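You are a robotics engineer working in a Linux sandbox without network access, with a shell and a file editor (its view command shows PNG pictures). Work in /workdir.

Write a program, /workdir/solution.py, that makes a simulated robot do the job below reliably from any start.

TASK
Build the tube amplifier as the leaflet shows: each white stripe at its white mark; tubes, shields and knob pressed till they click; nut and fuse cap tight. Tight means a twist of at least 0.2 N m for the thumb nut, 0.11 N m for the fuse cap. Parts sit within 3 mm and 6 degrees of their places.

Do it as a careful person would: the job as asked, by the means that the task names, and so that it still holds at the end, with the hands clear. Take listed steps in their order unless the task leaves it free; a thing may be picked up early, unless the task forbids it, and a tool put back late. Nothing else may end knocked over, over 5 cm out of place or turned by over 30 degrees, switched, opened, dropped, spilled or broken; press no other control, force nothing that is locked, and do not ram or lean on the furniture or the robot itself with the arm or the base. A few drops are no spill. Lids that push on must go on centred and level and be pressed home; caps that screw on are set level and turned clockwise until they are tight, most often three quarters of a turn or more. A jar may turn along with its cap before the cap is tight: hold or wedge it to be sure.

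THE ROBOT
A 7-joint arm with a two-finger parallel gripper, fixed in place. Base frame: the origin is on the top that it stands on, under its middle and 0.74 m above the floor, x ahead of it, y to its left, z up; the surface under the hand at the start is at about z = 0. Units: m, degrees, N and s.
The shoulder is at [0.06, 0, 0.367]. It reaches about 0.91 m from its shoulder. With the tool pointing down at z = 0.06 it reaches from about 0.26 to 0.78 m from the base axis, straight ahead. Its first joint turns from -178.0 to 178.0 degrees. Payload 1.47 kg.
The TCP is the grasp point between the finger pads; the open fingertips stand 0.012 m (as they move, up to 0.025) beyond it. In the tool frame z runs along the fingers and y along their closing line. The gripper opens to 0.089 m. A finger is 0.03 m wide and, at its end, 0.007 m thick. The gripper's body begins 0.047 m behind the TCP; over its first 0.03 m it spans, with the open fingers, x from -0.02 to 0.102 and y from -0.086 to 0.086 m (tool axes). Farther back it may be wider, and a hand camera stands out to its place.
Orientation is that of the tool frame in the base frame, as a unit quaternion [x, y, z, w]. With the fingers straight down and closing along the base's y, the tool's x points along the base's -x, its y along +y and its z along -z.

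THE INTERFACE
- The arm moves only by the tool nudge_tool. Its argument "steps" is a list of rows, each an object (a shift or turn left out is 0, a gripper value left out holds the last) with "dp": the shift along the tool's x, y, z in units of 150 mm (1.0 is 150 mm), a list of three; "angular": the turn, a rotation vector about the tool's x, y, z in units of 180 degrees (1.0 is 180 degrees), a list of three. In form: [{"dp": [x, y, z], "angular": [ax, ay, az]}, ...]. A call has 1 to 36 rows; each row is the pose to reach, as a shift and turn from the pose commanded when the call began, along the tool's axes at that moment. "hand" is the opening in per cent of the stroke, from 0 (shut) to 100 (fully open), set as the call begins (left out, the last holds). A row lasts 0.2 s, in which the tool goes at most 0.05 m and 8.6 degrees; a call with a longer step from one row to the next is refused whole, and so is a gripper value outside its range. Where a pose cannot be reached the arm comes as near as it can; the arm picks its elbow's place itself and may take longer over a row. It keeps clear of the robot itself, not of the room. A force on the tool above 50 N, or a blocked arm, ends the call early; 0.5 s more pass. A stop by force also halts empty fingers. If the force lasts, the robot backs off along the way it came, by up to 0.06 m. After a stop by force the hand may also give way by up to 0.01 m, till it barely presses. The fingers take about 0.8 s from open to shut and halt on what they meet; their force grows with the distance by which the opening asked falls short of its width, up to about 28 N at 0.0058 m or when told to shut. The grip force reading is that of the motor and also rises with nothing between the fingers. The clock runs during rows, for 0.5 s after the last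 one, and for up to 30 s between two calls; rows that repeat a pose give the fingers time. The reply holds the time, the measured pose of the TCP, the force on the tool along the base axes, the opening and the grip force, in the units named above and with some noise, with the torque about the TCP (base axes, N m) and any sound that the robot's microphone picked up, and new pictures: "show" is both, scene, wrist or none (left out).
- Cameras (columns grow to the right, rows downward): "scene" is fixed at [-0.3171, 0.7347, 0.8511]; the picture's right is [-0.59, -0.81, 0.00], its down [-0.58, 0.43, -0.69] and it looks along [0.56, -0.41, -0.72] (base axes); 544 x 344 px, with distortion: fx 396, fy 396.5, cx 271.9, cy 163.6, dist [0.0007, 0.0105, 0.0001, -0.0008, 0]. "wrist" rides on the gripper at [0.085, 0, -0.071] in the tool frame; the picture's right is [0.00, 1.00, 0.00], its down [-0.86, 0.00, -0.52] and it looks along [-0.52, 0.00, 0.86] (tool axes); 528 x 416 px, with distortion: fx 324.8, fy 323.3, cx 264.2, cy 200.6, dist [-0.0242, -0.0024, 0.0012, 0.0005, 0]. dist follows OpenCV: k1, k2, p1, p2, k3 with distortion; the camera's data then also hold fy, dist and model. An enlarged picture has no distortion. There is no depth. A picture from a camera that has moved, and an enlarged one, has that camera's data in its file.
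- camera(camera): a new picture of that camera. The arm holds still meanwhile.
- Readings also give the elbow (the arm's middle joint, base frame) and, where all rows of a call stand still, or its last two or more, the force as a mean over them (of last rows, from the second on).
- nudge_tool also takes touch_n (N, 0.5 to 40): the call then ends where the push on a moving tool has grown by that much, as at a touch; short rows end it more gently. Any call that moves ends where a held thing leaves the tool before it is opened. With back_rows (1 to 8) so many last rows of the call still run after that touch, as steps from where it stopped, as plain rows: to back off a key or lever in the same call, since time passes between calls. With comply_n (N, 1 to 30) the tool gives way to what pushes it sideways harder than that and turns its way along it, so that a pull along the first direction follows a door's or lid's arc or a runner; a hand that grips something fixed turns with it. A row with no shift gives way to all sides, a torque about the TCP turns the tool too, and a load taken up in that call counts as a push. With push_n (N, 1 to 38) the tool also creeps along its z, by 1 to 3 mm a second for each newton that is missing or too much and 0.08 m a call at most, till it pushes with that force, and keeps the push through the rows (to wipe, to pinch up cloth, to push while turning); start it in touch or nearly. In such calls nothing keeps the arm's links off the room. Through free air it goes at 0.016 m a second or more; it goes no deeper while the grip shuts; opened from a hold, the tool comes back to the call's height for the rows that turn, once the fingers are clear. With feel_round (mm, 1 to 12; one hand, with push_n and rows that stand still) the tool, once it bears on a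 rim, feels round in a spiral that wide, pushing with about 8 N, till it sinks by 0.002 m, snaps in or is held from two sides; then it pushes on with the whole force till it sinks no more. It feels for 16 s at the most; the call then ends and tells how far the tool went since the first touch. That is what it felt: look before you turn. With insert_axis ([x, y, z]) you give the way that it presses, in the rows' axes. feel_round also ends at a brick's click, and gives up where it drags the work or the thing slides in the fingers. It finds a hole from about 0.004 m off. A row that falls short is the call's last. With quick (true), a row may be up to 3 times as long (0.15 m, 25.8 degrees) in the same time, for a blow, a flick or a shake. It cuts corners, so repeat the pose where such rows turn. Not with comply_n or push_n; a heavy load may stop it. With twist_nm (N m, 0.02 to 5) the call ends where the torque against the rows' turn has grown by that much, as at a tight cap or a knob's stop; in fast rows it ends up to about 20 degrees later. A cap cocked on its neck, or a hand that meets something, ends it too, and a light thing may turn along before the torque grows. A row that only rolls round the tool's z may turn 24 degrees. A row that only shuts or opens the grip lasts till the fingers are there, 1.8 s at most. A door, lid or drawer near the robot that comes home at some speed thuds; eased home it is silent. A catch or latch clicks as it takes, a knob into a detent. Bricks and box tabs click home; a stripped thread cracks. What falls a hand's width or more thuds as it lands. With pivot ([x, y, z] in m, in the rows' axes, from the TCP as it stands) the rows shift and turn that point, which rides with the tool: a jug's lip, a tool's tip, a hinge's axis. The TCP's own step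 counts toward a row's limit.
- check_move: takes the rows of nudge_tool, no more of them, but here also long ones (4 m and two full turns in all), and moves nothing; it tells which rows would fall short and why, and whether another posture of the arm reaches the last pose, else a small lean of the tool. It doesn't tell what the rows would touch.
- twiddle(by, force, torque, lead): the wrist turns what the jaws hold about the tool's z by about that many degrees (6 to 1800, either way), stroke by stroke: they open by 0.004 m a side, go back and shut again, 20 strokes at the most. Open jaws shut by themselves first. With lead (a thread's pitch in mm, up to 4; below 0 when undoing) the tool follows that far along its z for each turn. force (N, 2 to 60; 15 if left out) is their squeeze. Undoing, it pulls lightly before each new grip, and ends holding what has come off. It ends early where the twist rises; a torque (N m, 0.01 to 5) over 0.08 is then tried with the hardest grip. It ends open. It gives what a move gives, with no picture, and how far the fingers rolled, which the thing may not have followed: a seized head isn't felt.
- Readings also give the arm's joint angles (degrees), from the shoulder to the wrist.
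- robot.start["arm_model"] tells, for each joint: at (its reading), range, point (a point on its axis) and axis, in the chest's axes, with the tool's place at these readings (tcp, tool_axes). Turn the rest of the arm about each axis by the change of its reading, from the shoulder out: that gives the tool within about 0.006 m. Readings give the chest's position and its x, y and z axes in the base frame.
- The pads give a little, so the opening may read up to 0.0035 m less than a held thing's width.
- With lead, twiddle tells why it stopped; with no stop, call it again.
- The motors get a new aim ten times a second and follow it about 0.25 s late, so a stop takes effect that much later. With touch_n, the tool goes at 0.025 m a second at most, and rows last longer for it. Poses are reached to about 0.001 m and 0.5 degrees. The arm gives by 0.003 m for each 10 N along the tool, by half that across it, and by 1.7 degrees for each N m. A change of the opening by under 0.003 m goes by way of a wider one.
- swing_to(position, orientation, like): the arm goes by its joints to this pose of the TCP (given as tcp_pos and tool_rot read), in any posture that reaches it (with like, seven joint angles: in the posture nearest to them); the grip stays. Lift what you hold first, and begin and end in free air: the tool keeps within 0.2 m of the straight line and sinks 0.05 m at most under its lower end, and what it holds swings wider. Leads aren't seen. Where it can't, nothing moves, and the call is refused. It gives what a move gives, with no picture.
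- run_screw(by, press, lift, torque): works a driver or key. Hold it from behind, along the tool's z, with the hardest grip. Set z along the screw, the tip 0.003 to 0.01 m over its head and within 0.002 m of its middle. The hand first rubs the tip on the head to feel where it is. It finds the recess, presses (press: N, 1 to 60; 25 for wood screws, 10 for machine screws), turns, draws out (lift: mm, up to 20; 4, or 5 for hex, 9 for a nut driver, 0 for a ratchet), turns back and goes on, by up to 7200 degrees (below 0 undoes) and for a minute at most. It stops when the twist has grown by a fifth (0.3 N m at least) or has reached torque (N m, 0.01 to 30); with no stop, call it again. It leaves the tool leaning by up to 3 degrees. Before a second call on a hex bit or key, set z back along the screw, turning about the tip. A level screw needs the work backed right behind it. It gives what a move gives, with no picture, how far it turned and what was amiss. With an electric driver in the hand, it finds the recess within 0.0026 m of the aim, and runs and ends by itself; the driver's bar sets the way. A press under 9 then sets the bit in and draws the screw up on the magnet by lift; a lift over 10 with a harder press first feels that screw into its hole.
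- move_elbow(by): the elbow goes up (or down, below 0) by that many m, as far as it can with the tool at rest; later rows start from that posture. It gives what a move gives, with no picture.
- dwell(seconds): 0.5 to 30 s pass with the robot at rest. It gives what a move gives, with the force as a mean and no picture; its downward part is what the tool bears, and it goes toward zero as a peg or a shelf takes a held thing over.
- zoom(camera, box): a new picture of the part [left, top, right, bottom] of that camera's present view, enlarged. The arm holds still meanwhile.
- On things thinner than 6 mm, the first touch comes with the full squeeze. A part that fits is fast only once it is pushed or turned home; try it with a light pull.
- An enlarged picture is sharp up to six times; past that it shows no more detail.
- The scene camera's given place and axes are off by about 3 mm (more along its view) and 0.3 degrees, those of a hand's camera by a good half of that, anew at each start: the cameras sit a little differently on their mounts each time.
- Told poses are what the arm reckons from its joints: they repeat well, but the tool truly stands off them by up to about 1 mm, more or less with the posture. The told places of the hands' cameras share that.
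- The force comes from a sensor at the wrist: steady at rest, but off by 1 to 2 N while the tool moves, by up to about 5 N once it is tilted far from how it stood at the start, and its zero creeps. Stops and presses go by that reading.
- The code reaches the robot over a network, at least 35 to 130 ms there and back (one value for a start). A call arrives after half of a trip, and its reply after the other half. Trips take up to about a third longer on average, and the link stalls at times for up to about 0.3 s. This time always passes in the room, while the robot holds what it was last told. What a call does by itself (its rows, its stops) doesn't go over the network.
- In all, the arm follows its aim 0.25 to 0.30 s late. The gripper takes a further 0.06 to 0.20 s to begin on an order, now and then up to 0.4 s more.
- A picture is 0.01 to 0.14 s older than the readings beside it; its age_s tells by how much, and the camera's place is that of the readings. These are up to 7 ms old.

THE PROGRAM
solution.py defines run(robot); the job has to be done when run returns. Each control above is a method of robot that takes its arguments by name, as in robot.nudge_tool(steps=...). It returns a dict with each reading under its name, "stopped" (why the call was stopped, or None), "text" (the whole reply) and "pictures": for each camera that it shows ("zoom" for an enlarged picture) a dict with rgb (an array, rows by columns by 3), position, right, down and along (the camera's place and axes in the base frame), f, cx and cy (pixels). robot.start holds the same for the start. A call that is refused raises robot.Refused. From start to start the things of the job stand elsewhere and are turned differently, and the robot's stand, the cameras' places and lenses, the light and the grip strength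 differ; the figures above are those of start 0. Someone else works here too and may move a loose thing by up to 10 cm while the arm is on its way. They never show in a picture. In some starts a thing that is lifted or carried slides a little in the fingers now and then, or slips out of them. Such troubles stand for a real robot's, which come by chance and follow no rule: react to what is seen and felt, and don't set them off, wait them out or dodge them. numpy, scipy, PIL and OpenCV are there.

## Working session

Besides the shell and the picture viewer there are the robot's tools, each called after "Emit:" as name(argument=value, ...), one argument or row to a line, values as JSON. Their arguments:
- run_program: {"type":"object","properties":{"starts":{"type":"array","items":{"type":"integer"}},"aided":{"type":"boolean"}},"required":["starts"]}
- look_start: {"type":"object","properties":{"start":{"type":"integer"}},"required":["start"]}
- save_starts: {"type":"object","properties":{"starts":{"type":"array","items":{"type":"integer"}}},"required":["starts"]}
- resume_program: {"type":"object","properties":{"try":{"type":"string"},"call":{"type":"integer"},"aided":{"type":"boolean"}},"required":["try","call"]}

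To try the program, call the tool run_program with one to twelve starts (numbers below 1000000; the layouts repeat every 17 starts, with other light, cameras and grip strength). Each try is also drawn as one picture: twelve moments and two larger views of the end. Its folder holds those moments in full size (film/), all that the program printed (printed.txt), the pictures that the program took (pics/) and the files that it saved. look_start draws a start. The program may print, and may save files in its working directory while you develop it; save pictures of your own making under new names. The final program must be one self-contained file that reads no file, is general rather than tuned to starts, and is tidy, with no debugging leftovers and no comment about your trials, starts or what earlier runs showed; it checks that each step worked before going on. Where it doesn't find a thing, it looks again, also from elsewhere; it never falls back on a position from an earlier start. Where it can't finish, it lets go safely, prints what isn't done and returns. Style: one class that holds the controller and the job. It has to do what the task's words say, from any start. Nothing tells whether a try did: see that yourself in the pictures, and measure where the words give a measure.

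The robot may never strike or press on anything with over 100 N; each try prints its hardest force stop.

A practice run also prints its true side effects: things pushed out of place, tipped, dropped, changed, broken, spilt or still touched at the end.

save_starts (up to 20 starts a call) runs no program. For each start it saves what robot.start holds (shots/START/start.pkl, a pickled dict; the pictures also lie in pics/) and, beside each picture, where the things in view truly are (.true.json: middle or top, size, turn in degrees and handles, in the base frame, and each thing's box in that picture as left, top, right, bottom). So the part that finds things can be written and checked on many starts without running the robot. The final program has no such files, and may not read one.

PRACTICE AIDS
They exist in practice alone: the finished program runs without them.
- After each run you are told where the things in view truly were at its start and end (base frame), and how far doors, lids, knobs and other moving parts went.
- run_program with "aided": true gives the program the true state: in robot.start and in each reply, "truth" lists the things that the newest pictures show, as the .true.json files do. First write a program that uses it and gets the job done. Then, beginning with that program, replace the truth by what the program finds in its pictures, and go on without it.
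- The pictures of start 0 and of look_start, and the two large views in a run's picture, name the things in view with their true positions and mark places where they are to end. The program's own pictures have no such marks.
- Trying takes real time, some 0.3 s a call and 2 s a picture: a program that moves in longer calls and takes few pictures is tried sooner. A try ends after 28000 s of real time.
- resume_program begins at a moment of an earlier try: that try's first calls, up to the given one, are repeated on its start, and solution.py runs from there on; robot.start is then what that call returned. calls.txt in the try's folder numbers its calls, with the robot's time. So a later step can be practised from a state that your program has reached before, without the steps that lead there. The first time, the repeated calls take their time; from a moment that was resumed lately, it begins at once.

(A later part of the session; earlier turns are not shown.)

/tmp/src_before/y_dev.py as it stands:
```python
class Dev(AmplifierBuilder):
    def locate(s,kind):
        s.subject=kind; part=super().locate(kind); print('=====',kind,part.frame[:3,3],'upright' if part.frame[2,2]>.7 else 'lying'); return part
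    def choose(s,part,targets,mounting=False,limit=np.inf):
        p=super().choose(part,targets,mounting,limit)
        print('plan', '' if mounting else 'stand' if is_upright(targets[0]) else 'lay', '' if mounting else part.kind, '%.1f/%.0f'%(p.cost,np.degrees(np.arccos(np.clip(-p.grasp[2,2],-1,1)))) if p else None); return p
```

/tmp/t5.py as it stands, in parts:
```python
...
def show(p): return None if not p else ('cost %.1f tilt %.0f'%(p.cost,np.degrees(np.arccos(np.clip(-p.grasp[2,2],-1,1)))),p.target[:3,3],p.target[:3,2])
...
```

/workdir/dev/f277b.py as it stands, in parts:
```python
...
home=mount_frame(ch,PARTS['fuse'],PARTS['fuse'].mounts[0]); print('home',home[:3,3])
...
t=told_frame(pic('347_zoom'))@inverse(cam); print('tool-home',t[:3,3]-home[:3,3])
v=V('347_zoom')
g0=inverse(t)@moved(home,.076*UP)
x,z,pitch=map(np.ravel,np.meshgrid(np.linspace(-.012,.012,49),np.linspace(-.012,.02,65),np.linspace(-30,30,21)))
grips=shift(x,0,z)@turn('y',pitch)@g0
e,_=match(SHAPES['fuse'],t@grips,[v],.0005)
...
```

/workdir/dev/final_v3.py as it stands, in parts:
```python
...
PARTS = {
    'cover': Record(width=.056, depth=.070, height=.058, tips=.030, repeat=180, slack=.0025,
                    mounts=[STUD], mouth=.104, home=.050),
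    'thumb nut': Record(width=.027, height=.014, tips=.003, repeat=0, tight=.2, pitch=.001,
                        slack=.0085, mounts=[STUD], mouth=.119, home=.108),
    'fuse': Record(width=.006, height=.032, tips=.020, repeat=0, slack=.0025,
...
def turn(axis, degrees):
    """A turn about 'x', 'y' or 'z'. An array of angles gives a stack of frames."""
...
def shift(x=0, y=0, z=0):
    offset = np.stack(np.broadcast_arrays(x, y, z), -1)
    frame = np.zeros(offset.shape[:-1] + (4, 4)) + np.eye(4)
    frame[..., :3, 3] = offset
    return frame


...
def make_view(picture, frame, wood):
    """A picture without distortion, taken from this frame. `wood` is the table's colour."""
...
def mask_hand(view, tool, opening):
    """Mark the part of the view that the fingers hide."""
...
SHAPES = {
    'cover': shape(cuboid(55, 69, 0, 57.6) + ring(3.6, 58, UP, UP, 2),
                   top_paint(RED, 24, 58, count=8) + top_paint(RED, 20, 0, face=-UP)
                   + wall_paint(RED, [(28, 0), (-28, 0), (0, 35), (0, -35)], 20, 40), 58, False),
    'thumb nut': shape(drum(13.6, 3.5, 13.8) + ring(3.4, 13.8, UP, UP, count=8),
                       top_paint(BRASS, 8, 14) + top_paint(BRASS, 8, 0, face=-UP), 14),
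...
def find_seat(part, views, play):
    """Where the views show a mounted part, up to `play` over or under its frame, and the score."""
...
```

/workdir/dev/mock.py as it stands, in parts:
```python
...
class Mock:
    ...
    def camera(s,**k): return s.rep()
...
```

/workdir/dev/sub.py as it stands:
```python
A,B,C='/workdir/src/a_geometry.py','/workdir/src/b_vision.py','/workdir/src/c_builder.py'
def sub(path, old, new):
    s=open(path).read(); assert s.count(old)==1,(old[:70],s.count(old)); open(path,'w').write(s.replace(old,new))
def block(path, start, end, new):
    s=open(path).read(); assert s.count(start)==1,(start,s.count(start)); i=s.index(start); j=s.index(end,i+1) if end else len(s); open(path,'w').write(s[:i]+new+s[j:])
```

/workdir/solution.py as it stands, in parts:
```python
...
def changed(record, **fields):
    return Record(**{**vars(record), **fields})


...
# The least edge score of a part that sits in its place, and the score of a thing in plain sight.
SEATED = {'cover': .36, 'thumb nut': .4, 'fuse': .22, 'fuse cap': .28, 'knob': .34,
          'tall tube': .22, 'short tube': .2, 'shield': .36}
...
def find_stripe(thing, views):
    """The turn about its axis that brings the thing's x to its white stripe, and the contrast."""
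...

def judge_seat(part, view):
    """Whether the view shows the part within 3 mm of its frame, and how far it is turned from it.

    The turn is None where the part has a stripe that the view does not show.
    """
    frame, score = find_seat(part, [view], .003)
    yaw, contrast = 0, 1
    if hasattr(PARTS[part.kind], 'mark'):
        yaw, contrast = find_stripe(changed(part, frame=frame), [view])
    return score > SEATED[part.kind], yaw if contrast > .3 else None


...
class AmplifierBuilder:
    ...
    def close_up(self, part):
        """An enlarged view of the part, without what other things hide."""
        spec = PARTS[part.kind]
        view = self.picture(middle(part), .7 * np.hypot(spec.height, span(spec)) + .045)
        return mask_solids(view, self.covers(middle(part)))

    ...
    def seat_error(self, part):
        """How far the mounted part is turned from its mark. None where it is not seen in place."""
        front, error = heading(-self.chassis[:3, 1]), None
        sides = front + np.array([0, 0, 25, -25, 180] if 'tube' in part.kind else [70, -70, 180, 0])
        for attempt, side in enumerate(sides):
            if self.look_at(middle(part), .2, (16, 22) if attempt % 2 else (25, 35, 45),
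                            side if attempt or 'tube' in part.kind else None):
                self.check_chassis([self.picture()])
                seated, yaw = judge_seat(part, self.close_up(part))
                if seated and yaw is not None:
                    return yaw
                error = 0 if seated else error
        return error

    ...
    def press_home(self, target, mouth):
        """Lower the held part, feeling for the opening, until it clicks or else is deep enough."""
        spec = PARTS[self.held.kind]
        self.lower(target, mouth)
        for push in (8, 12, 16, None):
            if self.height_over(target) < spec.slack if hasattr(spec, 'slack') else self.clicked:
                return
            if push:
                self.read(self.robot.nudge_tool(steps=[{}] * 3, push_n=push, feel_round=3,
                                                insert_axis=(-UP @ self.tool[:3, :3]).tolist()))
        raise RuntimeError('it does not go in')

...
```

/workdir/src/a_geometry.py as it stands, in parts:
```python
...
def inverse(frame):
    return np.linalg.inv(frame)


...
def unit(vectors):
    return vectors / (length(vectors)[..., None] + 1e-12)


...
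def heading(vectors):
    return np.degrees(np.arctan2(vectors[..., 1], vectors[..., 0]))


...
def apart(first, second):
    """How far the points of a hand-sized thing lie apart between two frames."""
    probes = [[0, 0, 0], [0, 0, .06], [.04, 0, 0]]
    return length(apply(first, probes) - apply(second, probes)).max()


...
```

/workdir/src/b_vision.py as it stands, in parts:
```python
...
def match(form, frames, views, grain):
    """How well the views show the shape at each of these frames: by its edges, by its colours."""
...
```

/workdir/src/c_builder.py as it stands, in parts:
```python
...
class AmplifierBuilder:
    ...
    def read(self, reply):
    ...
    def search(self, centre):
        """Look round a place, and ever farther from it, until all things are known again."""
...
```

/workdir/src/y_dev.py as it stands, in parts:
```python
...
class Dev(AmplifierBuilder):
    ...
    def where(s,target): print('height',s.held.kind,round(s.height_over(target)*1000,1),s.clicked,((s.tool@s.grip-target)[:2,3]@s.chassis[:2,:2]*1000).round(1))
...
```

View /workdir/dev/m277.png

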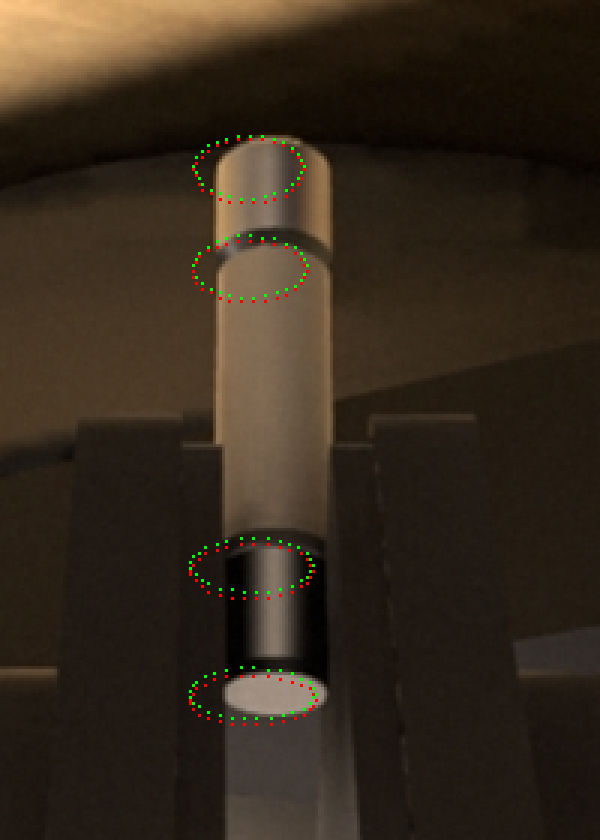

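```bash
cd /workdir && sed -i 's/^g0=inverse(t)@moved(home,.076\*UP)/g0=inverse(t)@moved(home,.076*UP); g0[1,3]=0/' dev/f277b.py && cat >> dev/f277b.py <<'E'
for P in range(-30,31,6):
    i=np.argmax(np.where(pitch==P,e,-1)); print(P,round(e[i],3),x[i].round(4),z[i].round(4),(t@grips[i])[:3,3]-home[:3,3])
E
python dev/f277b.py | tail -28; grep -n "def chassis_shape" -A22 src/b_vision.py
```

```text
374_zoom 0.2408782282990391 [-0.0015  0.0015 -0.003 ]
tool-home [ 0.0039 -0.003   0.1232]
0.366 0.0055 -0.006 -3.0 [ 0.0041 -0.003   0.0795]
0.365 0.0045 -0.0045 -3.0 [ 0.0028 -0.0024  0.0785]
0.365 0.005 -0.0055 -3.0 [ 0.0035 -0.0027  0.0792]
0.364 0.009 -0.0095 -6.0 [ 0.0061 -0.004   0.0816]
0.364 0.005 -0.005 -3.0 [ 0.0034 -0.0026  0.0788]
0.364 0.002 -0.003 0.0 [ 0.0024 -0.0022  0.0779]
0.363 0.0015 -0.002 0.0 [ 0.0016 -0.0018  0.0772]
0.362 0.001 -0.0015 0.0 [ 0.001  -0.0015  0.0769]
0.361 0.0025 -0.0035 0.0 [ 0.003  -0.0025  0.0781]
0.361 0.006 -0.007 -3.0 [ 0.0049 -0.0034  0.0802]
0.36 0.009 -0.009 -6.0 [ 0.0059 -0.0039  0.0812]
0.36 0.0085 -0.0085 -6.0 [ 0.0053 -0.0036  0.0809]
0.359 0.006 -0.0065 -3.0 [ 0.0047 -0.0033  0.0797]
0.358 0.0015 -0.0025 0.0 [ 0.0018 -0.0019  0.0776]
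find_grip [ 0.0004 -0.0012  0.0767] [ 0. -0.  1.] nominal [-0.0004 -0.0008  0.076 ] [0.3552 0.3368]
-30 0.215 0.012 0.02 [-0.0188  0.008   0.0616]
-24 0.234 0.012 0.01 [-0.0113  0.0044  0.068 ]
-18 0.261 0.012 -0.0095 [ 0.     -0.0011  0.0834]
-12 0.286 0.0115 -0.0085 [ 0.0035 -0.0027  0.081 ]
-6 0.364 0.009 -0.0095 [ 0.0061 -0.004   0.0816]
0 0.364 0.002 -0.003 [ 0.0024 -0.0022  0.0779]
6 0.33 -0.0045 0.003 [-0.0007 -0.0007  0.0749]
12 0.293 -0.001 -0.012 [ 0.0122 -0.0069  0.0873]
18 0.309 -0.002 -0.001 [ 0.0117 -0.0067  0.0786]
24 0.313 -0.0045 0.001 [ 0.0132 -0.0074  0.0791]
30 0.312 -0.007 0.0035 [ 0.0144 -0.008   0.0796]
188:def chassis_shape(taken=()):
189-    """The chassis without the mounts that are taken."""
190-    def is_free(at):
191-        return all(length(np.array(at) - 1000 * np.array(mount)) > 5 for mount in taken)
192-
193-    edges, paint = cuboid(269, 158.4, 49.9, 50, (.5, 0), .4), []
194-    for x, y in 1000 * np.array(PARTS['tall tube'].mounts + PARTS['short tube'].mounts):
195-        edges += cuboid(4.3, 9.3, 49.9, 50, (x, y - 25.9))[::2]
196-        if is_free((x, y)):
197-            edges += ring(16.7, 63, UP, UP, 2, (x, y))
198-            paint += top_paint(CREAM, 13, 63, (x, y))
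199-    if is_free((46.8, -46.5)):
200-        edges += ring(8, 68.6, UP, UP, 2, (46.8, -46.5))
201-    size = (47, 61, 50, 104) if is_free((82.4, 35.8)) else (55, 69, 50, 108)
202-    edges += cuboid(*size, (82.4, 35.8), .3) + cuboid(4.3, 9.3, 49.9, 50, (105.2, -23))
203-    return shape(edges, paint + top_paint(GREY, 15, 50, (-52, 3)), 63, False)
204-
205-
206-def slots(radius, width, low, high):
207-    """Three long openings in a round side."""
208-    rows = []
209-    for face, along in spokes(3):
210-        ends = [radius * face + z * UP for z in (low, high)]
```

View /workdir/dev/m277.png

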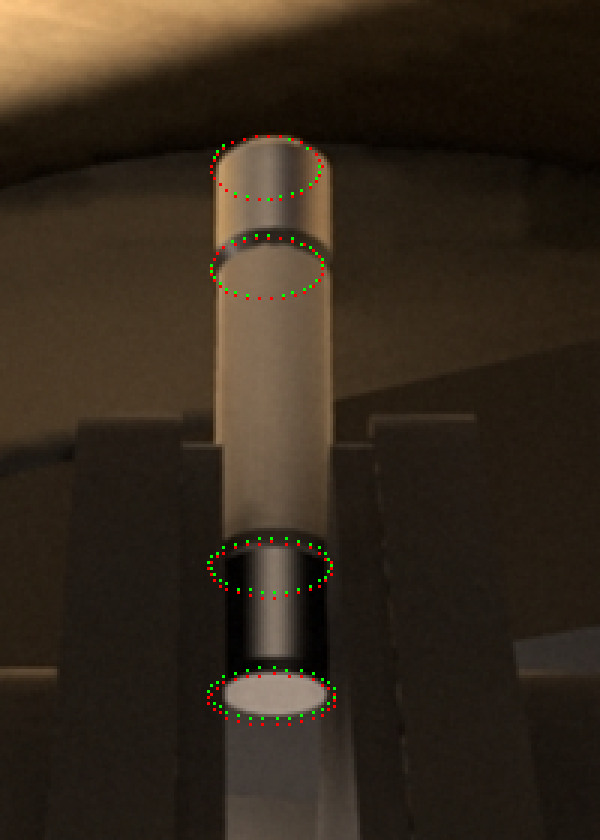

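```bash
cd /workdir; ls runs/*/log.txt | wc -l; cat src/y_dev.py | head -60; python - <<'E'
import glob,re
rows=[]
for f in sorted(glob.glob('runs/*/log.txt')):
    if int(f[5:8])<25: continue
    L=open(f).read().split('\n')
    for i,l in enumerate(L):
        if 'feel_round' in l and re.search(r' o[2-6]\.\d ',l):
            print(f[5:18], L[i-1][:20], re.search(r' p .* F \S+ \S+ \S+',L[i-1]).group(0) if ' p ' in L[i-1] else '', '|', l[l.find('{'):][:330])
E
```

```text
135
import sys
def _spy(name, text, callers=None):
    inner = globals()[name]
    def outer(*a, **k):
        r = inner(*a, **k); who = sys._getframe(1).f_code.co_name
        if callers is None or who in callers: print(who, text(r, *a, **k))
        return r
    globals()[name] = outer
def _fit(r, p, v): return f'{p.kind} {r.scores} like {likeness(r):.2f} moved {((r.frame - p.frame)[:3, 3] * 1000).round(1)} axis {r.frame[:3, 2].round(2)}'
_spy('settle', _fit, ('measure', 'check_place')); _spy('find_pose', _fit)
_spy('find_stripe', lambda r, p, v: f'stripe {r[0]:.1f} {r[1]:.2f}')
_spy('find_grip', lambda r, k, t, g, v: f'{k} {((r - g)[:3, 3] * 1000).round(1)} {np.degrees(rotation_vector(r @ inverse(g))).round(1)}')
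_spy('follow_chassis', lambda r, c, f, v: f'{r[1]:.2f} {((inverse(c) @ r[0])[:2, 3] * 1000).round(1)} {heading((inverse(c) @ r[0])[:3, 0]):.2f}')
_spy('find_seat', lambda r, *a: f'edges {r[1]:.2f}', ('judge_seat',))
_spy('judge_seat', lambda r, p, v: f'{p.kind} {r[0]} {r[1] and round(r[1], 1)} az {wrap(heading(v.frame[:3, 3] - p.frame[:3, 3]) - heading(p.frame[:3, 0])):.0f}'); _spy('find_lean', _fit)
class Dev(AmplifierBuilder):
    def locate(s,kind):
        s.subject=kind; part=super().locate(kind)
        if part: print('=====',kind,part.frame[:3,3],'upright' if part.frame[2,2]>.7 else 'lying' if part.frame[2,2]>-.7 else 'overturned')
        return part
    def choose(s,part,targets,limit=np.inf,mounting=False,**k):
        p=super().choose(part,targets,limit,mounting,**k)
        print('plan', '' if mounting else 'stand' if is_upright(targets[0]) else 'lay', '' if mounting else part.kind, '%.1f/%.0f'%(p.cost,np.degrees(np.arccos(np.clip(-p.grasp[2,2],-1,1)))) if p else None); return p
    def take_stock(s,views,places,least):
        old=list(s.loose); super().take_stock(views,places,least)
        print('stock',len(views),least,*[f'{t.kind} {likeness(t):.2f} {(middle(t)*1000).round()}' for t in s.loose if not any(t is o for o in old)],'missing',s.missing())
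    def where(s,target): print('height',s.held.kind,round(s.height_over(target)*1000,1),s.clicked,((s.tool@s.grip-target)[:2,3]@s.chassis[:2,:2]*1000).round(1))
    def lower(s,target,mouth): super().lower(target,mouth); s.where(target)
    def press_home(s,target,mouth):
        n=s.reply['time_s']
        try: super().press_home(target,mouth)
        finally:
            if s.held and 'first touch' in s.reply['text']: s.where(target)
    def tighten(s,pivot,torque):
        r=super().tighten(pivot,torque); print('tight',round(r,3),s.reply['moment'],s.reply['finger_force']); return r
    def unplug(s,part,error): print('UNPLUG',part.kind,round(error,1)); super().unplug(part,error)
031_start140/ height fuse 16.8 Fal  | {'push_n': 8, 'feel_round': 3} t567 p 234.8 40.6 98.3 F -0.9 -1.0 0.8 Mz 0.03 o6.0 q 12 -1 1 165 0 42 2 ['the tool went since the first touch: [-0.0001, 0.0013, 0.0]', 'stopped in row 3: it sank and bears again, or is held from t']
031_start142/ height fuse 16.3 Fal  | {'push_n': 8, 'feel_round': 3} t457 p 245.4 -83.4 98.8 F 0.7 -1.1 0.3 Mz -0.01 o6.0 q -26 1 -1 162 6 42 2 ['the tool went since the first touch: [-0.0009, 0.0007, -0.0001]', 'stopped in row 3: it sank and bears again, or is held from t']
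033_start146/ height fuse 16.2 Fal  | {'push_n': 8, 'feel_round': 3} t358 p -12.6 -190.0 97.1 F -1.2 1.3 1.2 Mz 0.0 o6.3 q -106 -4 -5 168 -3 32 0 ['the tool went since the first touch: [0.0016, -0.0006, -0.0002]', 'stopped in row 3: it sank and bears again, or is held from t']
033_start149/ height fuse 16.8 Fal  | {'push_n': 8, 'feel_round': 3} t428 p 230.6 -90.9 98.5 F -0.3 2.0 0.8 Mz 0.01 o6.1 q -26 -6 -2 170 0 32 -2 ['the tool went since the first touch: [-0.0007, -0.0008, -0.0002]', 'stopped in row 3: it sank and bears again, or is held from t']
033_start150/ height fuse 19.0 Fal  | {'push_n': 8, 'feel_round': 3} t398 p 267.0 -102.6 114.1 F -1.6 2.1 7.2 Mz 0.04 o5.9 q -16 18 2 141 -15 66 -7 ['the tool went since the first touch: [0.0021, 0.0011, -0.0033]']
033_start150/ 226 mount/press_home  p 267.0 -102.6 114.1 F -1.6 2.1 7.2 | {'push_n': 12, 'feel_round': 3} t403 p 267.6 -104.1 98.6 F -0.1 1.1 1.7 Mz 0.03 o5.9 q -16 18 1 143 -16 60 -5 ['the tool went since the first touch: [0.0006, -0.0013, -0.0157]', 'stopped in row 3: it sank and bears again, or is held from t']
033_start151/ height fuse 17.2 Fal  | {'push_n': 8, 'feel_round': 3} t372 p 317.8 74.7 95.8 F -0.1 -1.5 0.5 Mz -0.01 o6.3 q 14 1 2 163 -1 23 0 ['the tool went since the first touch: [-0.0009, 0.0004, -0.0002]', 'stopped in row 3: it sank and bears again, or is held from t']
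035_start152/ height fuse 16.7 Fal  | {'push_n': 8, 'feel_round': 3} t410 p 175.4 252.4 97.9 F -0.9 1.1 1.3 Mz 0.06 o6.0 q 58 12 5 146 6 47 6 ['the tool went since the first touch: [0.0012, -0.0007, -0.0001]', 'stopped in row 3: it sank and bears again, or is held from t']
035_start162/ height fuse 16.4 Fal  | {'push_n': 8, 'feel_round': 3} t467 p 188.8 -136.4 97.9 F 0.7 1.7 0.9 Mz 0.02 o6.5 q -40 -1 -1 165 -10 41 -9 ['the tool went since the first touch: [-0.0009, -0.0007, 0.0]', 'stopped in row 3: it sank and bears again, or is held from t']
035_start163/ height fuse 16.8 Fal  | {'push_n': 8, 'feel_round': 3} t513 p -15.3 -189.9 97.8 F 0.7 0.3 -0.3 Mz -0.01 o6.4 q -106 -4 -5 168 -2 33 -3 ['the tool went since the first touch: [-0.0013, 0.0003, -0.0003]', 'stopped in row 3: it sank and bears again, or is held from t']
036_start174/ height fuse 16.4 Fal  | {'push_n': 8, 'feel_round': 3} t805 p 231.0 37.9 97.8 F 0.0 0.8 1.2 Mz 0.02 o6.5 q 11 -2 1 166 1 41 -1 ['the tool went since the first touch: [0.0003, -0.0005, -0.0001]', 'stopped in row 3: it sank and bears again, or is held from t']
037_start184/ height fuse 18.4 Fal  | {'push_n': 8, 'feel_round': 3} t412 p 265.1 -104.1 98.0 F 0.0 1.2 -0.2 Mz 0.11 o6.3 q -40 23 24 140 -24 67 1 ['the tool went since the first touch: [0.0029, -0.0019, -0.0198]', 'stopped in row 3: it sank and bears again, or is held from t']
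037_start201/ height fuse 18.5 Fal  | {'push_n': 8, 'feel_round': 3} t443 p 269.6 -105.3 98.6 F 0.0 -0.4 0.6 Mz -0.03 o6.5 q -15 20 0 140 -15 64 -8 ['the tool went since the first touch: [0.004, -0.0008, -0.0193]', 'stopped in row 3: it sank and bears again, or is held from t']
038_start175/ height fuse 15.9 Fal  | {'push_n': 8, 'feel_round': 3} t372 p 266.0 -109.9 97.9 F -0.5 -0.2 1.6 Mz 0.02 o5.9 q -34 6 7 156 -3 43 2 ['the tool went since the first touch: [-0.0002, 0.0016, -0.0001]', 'stopped in row 3: it sank and bears again, or is held from t']
038_start195/ height fuse 16.8 Fal  | {'push_n': 8, 'feel_round': 3} t527 p 236.7 -60.4 97.9 F 0.6 1.6 1.4 Mz -0.01 o6.1 q -18 -8 -2 172 2 32 0 ['the tool went since the first touch: [-0.0006, -0.0014, -0.0004]', 'stopped in row 3: it sank and bears again, or is held from t']
039_start206/ height fuse 16.3 Fal  | {'push_n': 8, 'feel_round': 3} t410 p 188.9 -136.1 97.5 F 0.5 1.2 -0.4 Mz 0.02 o6.4 q -38 -1 -1 165 -13 40 -8 ['the tool went since the first touch: [-0.0002, 0.0, -0.001]', 'stopped in row 3: it sank and bears again, or is held from t']
```

```bash
cd /workdir && python - <<'E'
import glob,re
for f in sorted(glob.glob('runs/*/log.txt')):
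    if int(f[5:8])<31: continue
    L=open(f).read().split('\n')
    for i,l in enumerate(L):
        if l.startswith('check_grip fuse ['):
            h=[x for x in L[i:i+40] if x.startswith('height fuse') and 'cap' not in x][:2]
            pl=[x for x in L[max(0,i-40):i] if x.startswith('plan')][-1:]
            js=[]
            for j in range(i,min(i+90,len(L))):
                if L[j].startswith('judge_seat fuse ') and 'cap' not in L[j]: js.append(L[j-1].split()[-1])
                if L[j].startswith('====='): break
            ch=[x for x in L[i:i+4] if x.startswith('check_chassis')]
            print(f[5:17].replace('_start',':'), int(f[14:f.find('/',6)])%17, pl and pl[0][5:].strip(), l[16:].replace('  ',' '), ch and ch[0][14:18], [x[12:].replace(' False','') for x in h], js)
E
```

```text
031:136 0 2.2/16 [ 0. 0. -1.] [0. 0. 0.] 0.40 ['-1.3 [-0.1  0.9]'] []
031:137 1 2.7/25 [ 0.  0. -0.5] [-0. 0. 0.] 0.34 ['-1.5 [-0.1  0.2]'] []
031:138 2 2.6/25 [-0.5 0.  0. ] [ 0. -0. 0.] 0.41 ['-1.6 [0.1 0.7]'] []
031:139 3 2.5/25 [ 0.  0. -0.5] [ 0. -0. 0.] 0.42 ['-1.5 [-0.1  0.8]'] []
031:140 4 2.6/25 [ 0. 0. -1.] [-0. 0. -0.] 0.41 ['16.8 [-0.1 -0.2]', '-1.9 [-1.3 -0.1]'] []
031:142 6 2.5/25 [0. 0. 0.] [-0. -0. -0.] 0.43 ['16.3 [0.2 0.6]', '-2.1 [-1.1 -0. ]'] []
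033:144 8 2.8/25 [0. 0. 0.] [-0. 0. -0.] 0.41 ['-2.0 [-0.4  0.4]'] []
033:145 9 2.6/25 [ 0.  0. -0.5] [-0. -0. -0.] 0.42 ['-1.7 [0. 1.]'] []
033:146 10 1.6/16 [-0.5 0.  0. ] [-0. 0. 0.] 0.55 ['16.2 [0.3 0.5]', '-2.1 [-0.8  0.2]'] []
033:147 11 1.8/16 [ 0.  0. -0.5] [ 0. 0. -0.] 0.38 ['-1.6 [0.1 0.1]'] []
033:148 12 1.0/16 [-0.5 0.  0. ] [ 0. -0. 0.] 0.46 ['-1.7 [ 0.1 -0.3]'] []
033:149 13 2.0/16 [-0.5 0. -0.5] [-0. 0. -0.] 0.49 ['16.8 [0.2 0.6]', '-1.7 [ 0.7 -0. ]'] []
033:150 14 19.9/45 [ 1.5 0. -3. ] [-0. -0. 0.] 0.14 ['19.0 [-0.7  0.3]', '-0.5 [-3.   4.8]'] []
033:151 15 0.3/8 [-0.5 0.  0. ] [-0. 0. 0.] 0.68 ['17.2 [0.6 0.5]', '-2.3 [0.1 0.3]'] []
035:151 15 0.3/8 [-0.5 0.  0. ] [-0. 0. -0.] 0.68 ['-1.9 [ 0.5 -0.3]'] []
035:152 16 2.8/25 [0. 0. 0.] [ 0. -0. -0.] 0.30 ['16.7 [-1.   0.1]', '-2.3 [-0.4  1.3]'] []
035:160 7 2.6/25 [0. 0. 0.] [-0. 0. -0.] 0.44 ['-1.7 [-0.4 -0.2]'] []
035:162 9 2.6/25 [0. 0. 0.] [ 0. -0. -0.] 0.43 ['16.4 [-0.2 -0.4]', '-2.3 [ 0.9 -0.6]'] []
035:163 10 1.6/16 [-0.5 0. -0.5] [ 0. -0. -0.] 0.53 ['16.8 [-0.3  0.2]', '-1.5 [ 1.1 -0.1]'] []
035:164 11 1.8/16 [-0.5 0.  0. ] [-0. -0. -0.] 0.36 ['-2.0 [-0.4 -0. ]'] []
036:165 12 1.0/16 [ 0.  0. -0.5] [0. 0. 0.] 0.45 ['-1.5 [-0.1 -0.2]'] []
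036:166 13 2.2/16 [ 0.  0. -0.5] [-0. 0. -0.] 0.49 ['-0.1 [-0.4  0.5]'] []
036:169 16 2.7/25 [0. 0. 0.] [-0. -0. 0.] 0.33 ['0.0 [-0.1  0.9]'] []
036:171 1 2.6/25 [-0.5 0.  0. ] [-0. 0. 0.] 0.32 ['1.2 [ 0.1 -0.8]'] []
036:172 2 2.6/25 [0. 0. 0.] [-0. -0. -0.] 0.43 [] []
036:174 4 2.7/25 [ 0.  0. -0.5] [-0. 0. -0.] 0.42 ['16.4 [-0.1  0.1]', '-1.6 [-0.4  0.6]'] []
036:176 6 2.5/25 [-0.5 0.  0. ] [ 0. -0. -0.] 0.40 ['-0.2 [0.1 0.6]'] []
037:173 3 2.5/25 [-0.5 0. -0.5] [ 0. -0. -0.] 0.43 ['-1.5 [0.6 1.1]'] []
037:178 8 2.8/25 [0. 0. 0.] [-0. -0. -0.] 0.39 ['-2.1 [-0.2 -0.1]'] []
037:183 13 2.1/16 [-0.5 0. -0.5] [-0. -0. -0.] 0.49 ['-1.5 [0.1 0.8]'] []
037:184 14 19.9/45 [ 2.5 0. -3.5] [ 0. 0. -0.] 0.11 ['18.4 [-0.1  0.2]', '-1.4 [-0.2  3.5]'] []
037:185 15 0.3/8 [-1.  0. -0.5] [0. 0. 0.] 0.69 ['-1.2 [0.2 0.5]'] []
037:186 16 2.7/25 [0. 0. 0.] [ 0. -0. 0.] 0.34 ['-1.9 [0.3 0.7]'] []
037:201 14 19.9/45 [ 1.5 0. -2. ] [ 0. -0. -0.] 0.12 ['18.5 [ 0.1 -0.3]', '-1.0 [-2.8  3.1]'] []
038:175 5 3.0/25 [0. 0. 0.] [0. 0. 0.] 0.44 ['15.9 [-0.5 -0.1]', '-2.4 [-1.1 -0.4]'] []
038:186 16 2.7/25 [0. 0. 0.] [-0. -0. 0.] 0.32 ['-0.9 [-0.4  0.4]'] []
038:188 1 2.5/25 [ 0.  0. -1.5] [0. 0. 0.] 0.32 ['-0.9 [-0.9  0.9]'] []
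038:192 5 2.9/25 [0. 0. 0.] [ 0. 0. -0.] 0.44 ['-1.3 [-0.2  0.7]'] []
038:195 8 2.3/16 [-0.5 0. -0.5] [0. 0. 0.] 0.47 ['16.8 [-0.4  0.2]', '-2.1 [0.5 0.3]'] []
038:202 15 0.3/8 [0. 0. 0.] [-0. -0. -0.] 0.68 ['-2.0 [0.1 0.2]'] []
038:203 16 2.8/25 [0. 0. 0.] [0. 0. 0.] 0.32 ['-1.9 [-0.8  0.3]'] []
038:219 15 0.3/8 [-0.5 0.  0. ] [0. 0. 0.] 0.67 ['-1.8 [ 0.6 -0. ]'] []
039:204 0 2.3/16 [-0.5 0.  0. ] [ 0. -0. 0.] 0.42 ['-1.5 [0.4 0.9]'] []
039:206 2 2.6/25 [0. 0. 0.] [0. 0. 0.] 0.43 ['16.3 [0.2 0.4]', '-3.1 [ 0.1 -0.1]'] []
039:207 3 2.5/25 [0. 0. 0.] [0. 0. 0.] 0.44 ['-1.8 [0.5 0.3]'] []
039:208 4 2.6/25 [ 0.  0. -0.5] [0. 0. 0.] 0.43 ['-1.7 [-0.2  0.9]'] []
039:210 6 2.5/25 [-0.5 0.  0. ] [ 0. 0. -0.] 0.42 ['-1.7 [0.1 0.6]'] []
039:211 7 2.6/16 [ 0. 0. -1.] [ 0. -0. 0.] 0.50 ['-1.3 [0.1 0.3]'] []
039:213 9 2.6/25 [0. 0. 0.] [0. 0. 0.] 0.43 ['-1.3 [0.2 0.7]'] []
039:214 10 1.6/16 [-0.5 0. -1. ] [ 0. -0. 0.] 0.56 ['-1.2 [-0.2  0.9]'] []
041:243 5 1.0/16 [-0.5 0. -0.5] [-0. -0. 0.] [] [] []
041:246 8 2.8/25 [ 0.  0. -0.5] [-0. 0. -0.] [] ['0.8 [0.7 1. ]'] []
041:248 10 1.6/16 [ 0.  0. -0.5] [ 0. -0. 0.] [] [] []
041:250 12 1.0/16 [0. 0. 0.] [ 0. -0. 0.] [] ['-0.0 [-0.3  0.2]'] []
041:254 16 lay fuse 5.1/78 [0. 0. 0.] [-0. -0. -0.] [] [] []
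041:254 16 stand fuse 4.6/45 [0. 0. 1.] [0. 0. 0.] [] [] []
042:243 5 3.2/25 [ 0.  0. -0.5] [-0. 0. -0.] [] ['0.4 [0.6 1. ]'] []
```

```bash
cd /workdir && python - <<'E'
import glob,re,numpy as np
n=0
for f in sorted(glob.glob('runs/*/log.txt')):
    if int(f[5:8])<28 or int(f[5:8])>39: continue
    L=open(f).read().split('\n')
    for i,l in enumerate(L):
        if l.startswith('check_grip '):
            m=re.match(r'check_grip (.*?) \[(.*?)\] \[(.*?)\]',l)
            if not m: continue
            n+=1
            d=np.array(m.group(2).split(),float); r=np.array(m.group(3).split(),float)
            if np.linalg.norm(d)>2.1 or abs(r[1])>2:
                pl=[x for x in L[max(0,i-60):i] if x.startswith('plan')][-1:]
                h=[x[7:].replace(' False','').replace(' True','') for x in L[i:i+16] if x.startswith('height')][:2]
                print(f[5:17].replace('_start',':'), m.group(1), pl and pl[0][5:].strip(), d[[0,2]], r[1], [x[len(m.group(1))+1:] for x in h])
print(n)
E
```

```text
031:137 tall tube stand tall tube 0.6/45 [-3.7  2.9] -3.2 ['0.4 [0.2 0.4]']
031:137 tall tube 0.0/0 [ 3.3 -0. ] 1.6 ['11.0 [ 0.8 -0.8]', '10.3 [ 2.  -1.9]']
031:137 tall tube 0.0/0 [-1.8  1.1] -1.6 ['19.6 [-0.   0.8]', '9.0 [ 3.  -1.3]']
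031:137 tall tube [] [4.3 7.9] 1.6 []
031:137 tall tube stand tall tube 6.7/90 [-1.2 -1.3] -3.2 ['9.0 [ 0.1 -0.4]', '-1.5 [ 2.1 -1.4]']
031:137 short tube 0.0/0 [-2.   1.5] 0.0 ['0.1 [-0.6  0.9]']
031:137 shield 0.4/0 [-0.5  5. ] -0.0 ['13.6 [0.2 0.5]', '0.2 [1.6 0.4]']
031:138 shield 2.5/16 [ 2. -1.] 1.6 ['32.2 [-0.6 -0.7]', '0.1 [0.6 0.5]']
031:139 tall tube 0.3/8 [ 1.5 -1.5] 0.0 ['1.0 [-0.9 -0.2]']
031:139 tall tube 0.0/0 [ 1.5 -2. ] 0.0 ['1.2 [-1.1  0.2]']
031:140 tall tube 0.3/8 [ 2.  -2.5] 0.0 ['1.7 [-0.6  0.3]']
031:140 short tube 2.2/16 [-3.4  4. ] -4.8 ['-1.1 [ 0.4 -1.1]']
031:140 short tube 0.6/8 [-7. -5.] -0.0 ['0.1 [ 0.6 -1.1]']
031:142 tall tube stand tall tube 2.2/65 [-0.9  2.2] -1.6 ['10.6 [-0.2  0.5]', '7.7 [ 0.2 -0. ]']
032:136 tall tube 0.1/0 [ 1. -2.] -0.0 []
032:138 tall tube stand tall tube 1.0/65 [-2.6  3.9] -3.2 ['11.2 [ 0.4 -0.7]', '1.8 [ 3.7 -3.5]']
032:138 tall tube 0.3/8 [ 2.3 -0.8] 1.6 []
033:144 short tube stand short tube 0.9/45 [-2.   2.3] -1.6 []
033:146 short tube 1.2/16 [0.5 4.5] 0.0 ['-1.4 [ 0.2 -0.8]']
033:146 shield 2.8/16 [1.5 4.5] -0.0 ['-0.1 [-0.2 -0.4]']
033:147 fuse cap 5.2/16 [-0.5 -2.5] 0.0 ['6.0 [0.3 0.1]']
033:147 short tube 0.7/8 [-3.4  6.3] -4.8 ['10.9 [0.3 0.4]', '-0.9 [-0.3 -1.1]']
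033:147 shield 0.3/0 [ 4. 20.] -0.0 ['37.1 [-0.6 -0.1]', '4.7 [2.1 1.8]']
033:150 fuse 19.9/45 [ 1.5 -3. ] -0.0 ['19.0 [-0.7  0.3]', '-0.5 [-3.   4.8]']
035:152 short tube 0.0/0 [-1.2  3. ] 1.6 ['9.6 [0. 1.]', '-3.1 [-3.4 -1.4]']
035:159 cover 0.3/8 [1. 4.] -0.0 ['0.8 [0.5 0.4]']
035:161 cover lay cover 1.7/105 [-3.2 10.9] 8.0 []
035:161 cover 1.0/16 [0.5 5.8] -1.6 ['0.1 [-0.2 -0. ]']
035:162 short tube 2.7/25 [-2.3  0.6] -1.6 ['-0.2 [-0.7  0.5]']
036:165 shield 0.9/8 [-1.1 -2.3] -1.6 []
036:166 tall tube stand tall tube 3.9/45 [2. 1.] 1.6 ['11.0 [0.1 0.3]', '10.8 [-0.4  0.4]']
036:167 cover 0.0/0 [-1.  3.] -0.0 []
036:169 fuse cap 4.8/8 [ 1.5 -2.5] 0.0 []
036:169 tall tube lay tall tube 2.3/105 [ 1.7 -1.4] -1.6 []
036:169 short tube 0.0/0 [0.7 3. ] 1.6 ['-0.6 [-0.1 -0.3]', '-1.5 [ 0.3 -0.6]']
036:171 shield 1.0/8 [-0.5 -2.5] -0.0 []
036:172 cover 0.3/8 [1. 4.] -0.0 []
036:176 short tube 0.3/0 [-3.   0.5] 0.0 []
037:173 cover 0.4/8 [-2.5  0.1] -1.6 ['51.4 [ 0.7 -0.8]', '-0.1 [ 1.  -1.7]']
037:173 knob 3.7/16 [ 4. -5.] 0.0 ['14.5 [-0. -0.]', '2.7 [-0.7  3.7]']
037:175 thumb nut 7.8/16 [-2.5  1.5] -0.0 ['8.7 [ 0.8 -0.1]', '3.5 [ 1.1 -0.1]']
037:178 tall tube stand tall tube 1.4/55 [ 1.5 -1.8] 1.6 ['0.7 [-0.4 -0. ]']
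037:183 short tube 2.1/16 [-2.   2.5] 0.0 ['12.1 [ 0.  -0.3]', '-1.0 [-1.7 -0.3]']
037:184 fuse 19.9/45 [ 2.5 -3.5] 0.0 ['18.4 [-0.1  0.2]', '-1.4 [-0.2  3.5]']
037:201 fuse 19.9/45 [ 1.5 -2. ] -0.0 ['18.5 [ 0.1 -0.3]', '-1.0 [-2.8  3.1]']
038:186 tall tube 0.0/0 [0.  3.5] -0.0 ['11.1 [-0.1  0. ]', '0.0 [ 0.7 -0.6]']
038:186 tall tube stand tall tube 2.9/90 [-0.7 -2.8] -3.2 ['0.0 [-0.3 -0.1]']
038:188 short tube 0.9/8 [2.5 1. ] 0.0 ['-1.5 [-0.3 -0.4]']
038:192 cover 0.1/0 [-1.   6.5] -0.0 ['0.5 [0.2 0.4]']
038:192 shield stand shield 0.1/0 [-0.5  2.5] 0.0 []
038:192 short tube 0.4/8 [-2.2  0.3] 1.6 ['-0.8 [-0.1 -1.1]']
038:195 short tube stand short tube 0.9/45 [-2.5  0.8] -1.6 []
038:195 short tube 0.4/8 [ 2.2 -1.3] -1.6 ['11.7 [ 0.4 -0. ]', '-0.1 [ 0.6 -1.6]']
038:202 tall tube stand tall tube 0.8/55 [3.  2.5] -0.0 ['0.3 [-0.1 -0.1]']
038:203 short tube 0.0/0 [-1.5  1.5] -0.0 ['2.0 [ 0.3 -0.6]', '-1.8 [ 0.5 -0.5]']
039:204 short tube 0.9/8 [-5.   2.5] -0.0 ['8.5 [-0.5  0. ]', '-1.6 [-0.  -0.9]']
039:206 cover 0.3/8 [0.  4.5] -0.0 ['25.8 [-0.  -0.2]', '-3.4 [-0.   0.3]']
039:206 short tube 3.0/25 [-2.3  1.1] -1.6 ['12.3 [-0.2  1.1]', '-0.7 [-1.6 -1.3]']
039:206 short tube 3.5/25 [-1.8  1.1] -1.6 ['-0.8 [ 1.1 -0.6]']
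039:207 tall tube stand tall tube 1.0/55 [-5.2  8.3] -4.8 ['0.6 [-0.6  0.1]']
039:207 tall tube 0.0/0 [-1.5 19.4] -6.4 ['4.1 [-1.2  1.4]']
039:207 short tube 2.2/16 [-2.7  0.5] 1.6 ['12.3 [-0.3  0.9]', '-0.7 [-1.3  3.1]']
039:211 short tube 2.8/16 [-4.1  4.2] -3.2 ['7.9 [-1.7  0.2]', '-1.5 [-1.8 -1.1]']
039:213 fuse cap 7.5/16 [ 0.5 -2.8] -1.6 ['7.7 [0.  0.6]']
039:213 short tube 2.8/25 [-3.   1.7] -3.2 ['10.1 [-0.8  0.1]', '-1.3 [-1.4 -0.7]']
039:214 shield 2.8/16 [ 7.9 20.4] -1.6 ['6.0 [-0.1  1.2]']
682
```

```bash
cd /workdir && cat > dev/g1.py <<'E'
import sys, numpy as np, glob, os, pickle
sys.path[:0]=['/workdir/dev']
import final_v3 as S
from final_v3 import *
from PIL import Image
np.set_printoptions(precision=1, suppress=True, linewidth=200)
class U(pickle.Unpickler):
    def find_class(s,m,n):
        try: return super().find_class(m,n)
        except Exception: return getattr(S,n)
import io
def load(run):
    P=U(open(run+'/pics.pkl','rb')).load()
    F=[f for f in sorted(glob.glob(run+'/pics/*.png'),key=lambda f:int(os.path.basename(f).split('_')[0])) if not os.path.basename(f).startswith('000')]
    if len(F)!=len(P): print(run,'count',len(F),len(P)); return []
    return list(zip(P,F))
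def view(p,f):
    st=U(io.BytesIO(p['state'])).load()
    return make_view({**p['pic'],'rgb':np.array(Image.open(f).convert('RGB'))},p['tool']@st['camera'],st['wood']),st
out=[]
for run in sys.argv[2:]:
    if not os.path.exists(run+'/pics.pkl'): continue
    for p,f in load(run):
        if 'check_grip' in p['who'] and p['held'] in ('fuse','knob','fuse cap','thumb nut'):
            v,st=view(p,f); kind,tool,grip=p['held'],p['tool'],p['grip']
            x, z, pitch = map(np.ravel, np.meshgrid(np.linspace(-.01, .01, 41), np.linspace(-.008, .02, 57), np.linspace(-8, 8, 11)))
            grips, slide = shift(x, 0, z) @ turn('y', pitch) @ grip, np.hypot(x, z)
            edges, _ = match(SHAPES[kind], tool @ grips, [v], .0005)
            doubt = np.minimum(15 * slide, .03) + slide + .00035 * np.abs(pitch) / PARTS[kind].height
            toward=np.maximum(.72*x-.69*z,0)
            r=[(grips[np.argmax(edges-doubt-w*toward)]-grip)[[0,2],3]*1000 for w in (0,8,15,25)]
            if np.abs(np.array(r)-r[0]).max()>.6 or np.abs(r[0]).max()>1.6: print(run[5:],kind,*r,flush=True)
        if 'seat_error' in p['who'] and p['camera']=='wrist' and p['pic'].get('dist') is None:
            st=U(io.BytesIO(p['state'])).load()
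            if st['fitted'][-1].kind=='fuse':
                v,st=view(p,f); mask_hand(v,p['tool'],p['opening']); part=st['fitted'][-1]
                fr,s=find_seat(part,[v],.003); print('   seat',run[5:],round(s,2),(fr-part.frame)[:3,3]*1000,flush=True)
E
ls -d runs/03[3-9]_*/pics.pkl | wc -l
export OMP_NUM_THREADS=1 OPENBLAS_NUM_THREADS=1
(timeout 150 python dev/g1.py x runs/033_start150 runs/037_* runs/033_* runs/035_* > /tmp/g1a.txt 2>&1 &  timeout 150 python dev/g1.py x runs/036_* runs/038_* runs/039_* > /tmp/g1b.txt 2>&1; wait); cat /tmp/g1a.txt /tmp/g1b.txt | grep -v seat | tail -40; cat /tmp/g1a.txt /tmp/g1b.txt | grep seat | sed 's/_start/:/;s/ *seat//' | tr '\n' ';'
```

```text
48
033_start150 fuse [ 1.5 -3. ] [ 0. -1.] [ 0.6 -1.8] [ 0.6 -1.3]
033_start150 knob [ 0.5 -1. ] [0. 0.] [0. 0.] [0. 0.]
037_start173 knob [ 4. -5.] [0. 0.] [0. 0.] [0. 0.]
037_start175 thumb nut [-2.5  1.5] [-2.5  1.5] [-2.5  1.5] [-2.5  1.5]
037_start184 fuse [ 2.5 -3.5] [ 1.7 -1.6] [ 1.7 -1.6] [ 1.7 -1.6]
037_start184 knob [ 1. -1.] [ 0.5 -0.5] [ 0.5 -0.5] [0. 0.]
037_start201 fuse [ 1.5 -2. ] [ 1.1 -1.3] [0. 0.] [0. 0.]
033_start147 fuse cap [-0.5 -2.5] [-1. -2.] [-1.5 -1.5] [-1.5 -1.5]
033_start150 fuse [ 1.5 -3. ] [ 0. -1.] [ 0.6 -1.8] [ 0.6 -1.3]
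033_start150 knob [ 0.5 -1. ] [0. 0.] [0. 0.] [0. 0.]
036_start169 fuse cap [ 1.5 -2.5] [ 0. -1.] [ 0. -1.] [-0.5 -0.5]
038_start188 fuse [ 0.  -1.5] [-0.5 -0.5] [-0.5 -0.5] [-0.5 -0.5]
039_start213 fuse cap [ 0.5 -2.8] [-0.  -2.3] [-1.  -1.3] [-1.5 -0.3]
 033:150 0.27 [ 1.  -0.5 -1. ]; 037:173 0.34 [ 0.  -0.5 -2. ]; 037:178 0.35 [ 0.  0. -2.]; 037:183 0.33 [ 0.  0. -2.]; 037:184 0.28 [ 1.  0. -1.]; 037:185 0.37 [1.  0.5 0. ]; 037:186 0.33 [ 0.  0. -2.]; 037:201 0.31 [ 1.  0. -1.]; 033:144 0.36 [ 1.  -0.5 -1. ]; 033:145 0.35 [ 0.  0. -2.]; 033:146 0.35 [ 0.  -0.5 -1. ]; 033:147 0.34 [ 0.5  0.5 -1. ]; 033:148 0.38 [ 0.  0. -2.]; 033:149 0.33 [ 0.5 -0.5 -1. ]; 033:150 0.27 [ 1.  -0.5 -1. ]; 033:151 0.35 [1.  0.5 0. ]; 035:151 0.35 [ 0.5  0.5 -2. ]; 035:152 0.33 [ 0.  0. -3.]; 035:160 0.31 [ 0.5  0.5 -1. ]; 035:162 0.37 [ 0.5 -1.  -1. ]; 035:163 0.34 [ 0. -1. -1.]; 035:164 0.34 [ 0.  0. -2.]; 036:165 0.4 [ 0.   0.5 -2. ]; 036:166 0.33 [ 1.  0. -1.]; 036:169 0.33 [ 0.5  0.5 -2. ]; 036:171 0.36 [ 0.  -0.5 -2. ]; 036:174 0.36 [ 0.  0. -2.]; 036:176 0.3 [ 1.5  0.  -1. ]; 038:175 0.33 [ 0.  0. -2.]; 038:186 0.34 [ 0.5  1.  -1. ]; 038:188 0.33 [ 0.5  0.  -2. ]; 038:192 0.32 [ 0.5 -1.  -1. ]; 038:195 0.33 [ 1.  0. -1.]; 038:202 0.39 [ 1.   0.5 -1. ]; 038:203 0.35 [ 0.5  1.  -2. ]; 038:219 0.41 [ 0.5  0.  -2. ]; 039:204 0.38 [ 1.  1. -1.]; 039:206 0.37 [ 0.5 -0.5 -1. ]; 039:207 0.33 [ 1. -1. -1.]; 039:208 0.3 [ 0.5  0.  -1. ]; 039:210 0.3 [ 1.  -0.5 -1. ]; 039:211 0.31 [ 0.  0. -2.]; 039:213 0.37 [ 0.  0. -2.]; 039:214 0.33 [-0.5 -1.  -1. ];
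```

```bash
cd /workdir && cp -r src dev/src_bak_1008 && grep -n "def apart" -A4 src/a_geometry.py && python - <<'E'
import sys
sys.path[:0]=['/workdir/dev']
from sub import *
sub(B,'''    doubt = np.minimum(15 * slide, .03) + slide + .00035 * np.abs(pitch) / PARTS[kind].height
''','''    # How near a small part is hardly shows, and it does not slide up toward the camera.
    nearer = np.maximum(np.c_[x, 0 * x, z] @ unit((inverse(tool) @ view.frame)[:3, 3]), 0)
    doubt = (np.minimum(15 * slide, .03) + slide
             + (.00035 * np.abs(pitch) + .45 * nearer) / PARTS[kind].height)
''')
sub(B,"'fuse': .22, 'fuse cap': .28","'fuse': .25, 'fuse cap': .28")
sub(B,'''def judge_seat(part, view):
    """Whether the view shows the part within 3 mm of its frame, and how far it is turned from it.

    The turn is None where the part has a stripe that the view does not show.
    """
    frame, score = find_seat(part, [view], .003)''','''def judge_seat(part, views):
    """Whether the views show the part within 3 mm of its frame, and how far it is turned from it.

    The turn is None where the part has a stripe that the views do not show.
    """
    frame, score = find_seat(part, views, .003)''')
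sub(B,"find_stripe(changed(part, frame=frame), [view])","find_stripe(changed(part, frame=frame), views)")
sub(C,"front, error = heading(-self.chassis[:3, 1]), None","front, error, views = heading(-self.chassis[:3, 1]), None, []")
sub(C,'''                seated, yaw = judge_seat(part, self.close_up(part))
''','''                # A fuse neither clicks nor gets tight, so every view of it counts.
                views = (views if part.kind == 'fuse' else []) + [self.close_up(part)]
                seated, yaw = judge_seat(part, views)
''')
sub(C,'''        for push in (8, 12, 16, None):
            if self.height_over''','''        for push in (8, 12, 16, None):
            if not self.clicked and apart(self.tool @ self.grip, target) > .006:
                raise RuntimeError('it strays from the opening')
            if self.height_over''')
E
sed -i 's/az {wrap(heading(v.frame/az {wrap(heading(v[-1].frame/' src/y_dev.py
grep -n "judge_seat" src/*.py dev/mock*.py dev/world.py | cut -c1-150
dev/mk.sh && cp solution.py dev/final_v4.py && awk 'length>100' solution.py
cat > dev/g2.py <<'E'
exec(open('/workdir/dev/g1.py').read().split('out=[]')[0])
import final_v4 as N
for run in sys.argv[2:]:
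    if not os.path.exists(run+'/pics.pkl'): continue
    for p,f in load(run):
        if 'check_grip' in p['who']:
            v,st=view(p,f); a=(p['held'],p['tool'],p['grip'],v)
            r=[(g(*a)-p['grip'])[[0,2],3]*1000 for g in (S.find_grip,N.find_grip)]
            if np.abs(r[1]-r[0]).max()>.8: print(run[5:],p['n'],p['held'],*r,flush=True)
E
export OMP_NUM_THREADS=1 OPENBLAS_NUM_THREADS=1
(timeout 100 python dev/g2.py x runs/033_start150 runs/037_* runs/033_* runs/035_* > /tmp/g1a.txt 2>&1 &  timeout 100 python dev/g2.py x runs/036_* runs/038_* runs/039_* > /tmp/g1b.txt 2>&1; wait); cat /tmp/g1a.txt /tmp/g1b.txt; python - <<'E'
import glob,re,numpy as np
m=[]
for f in sorted(glob.glob('runs/*/log.txt')):
    if int(f[5:8])<28: continue
    for l in open(f):
        g=re.match(r'height (.*?) (\S+) (True|False) \[(.*)\]',l)
        if g and np.linalg.norm(np.array(g.group(4).split(),float))>4: print(f[5:17],l.strip())
E
```

```text
137:def apart(first, second):
138-    """How far the points of a hand-sized thing lie apart between two frames."""
139-    probes = [[0, 0, 0], [0, 0, .06], [.04, 0, 0]]
140-    return length(apply(first, probes) - apply(second, probes)).max()
141-
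src/b_vision.py:525:def judge_seat(part, views):
src/c_builder.py:522:                seated, yaw = judge_seat(part, views)
src/y_dev.py:14:_spy('find_seat', lambda r, *a: f'edges {r[1]:.2f}', ('judge_seat',))
src/y_dev.py:15:_spy('judge_seat', lambda r, p, v: f'{p.kind} {r[0]} {r[1] and round(r[1], 1)} az {wrap(heading(v[-1].frame[:3, 3] - p.frame[:3, 3]) -
dev/mock.py:60:S.judge_seat=_seat
2212 /workdir/solution.py
033_start150 220 fuse [ 1.5 -3. ] [ 0.6 -1.8]
033_start150 320 knob [ 0.5 -1. ] [0. 0.]
037_start173 522 knob [ 4. -5.] [0. 0.]
037_start184 239 fuse [ 2.5 -3.5] [ 1.7 -1.6]
037_start184 340 knob [ 1. -1.] [0. 0.]
037_start201 268 fuse [ 1.5 -2. ] [0. 0.]
033_start145 654 shield [ 0.5 -0.5] [ 1.5 -0.8]
033_start150 220 fuse [ 1.5 -3. ] [ 0.6 -1.8]
033_start150 320 knob [ 0.5 -1. ] [0. 0.]
036_start169 286 fuse cap [ 1.5 -2.5] [ 0. -1.]
038_start188 216 fuse [ 0.  -1.5] [-0.5 -0.5]
038_start195 636 short tube [ 2.2 -1.3] [ 2.5 -0.5]
038_start219 558 tall tube [ 0.5 -0.5] [ 1.8 -0.3]
039_start213 305 fuse cap [ 0.5 -2.8] [-1.5 -0.8]
031_start137 height tall tube 11.1 True [-0.1 -5. ]
031_start137 height tall tube 8.4 False [-0.5  4. ]
031_start142 height tall tube 1.8 False [5.5 0.8]
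032_start138 height tall tube 1.8 False [ 3.7 -3.5]
033_start150 height fuse -0.5 False [-3.   4.8]
037_start201 height fuse -1.0 False [-2.8  3.1]
```

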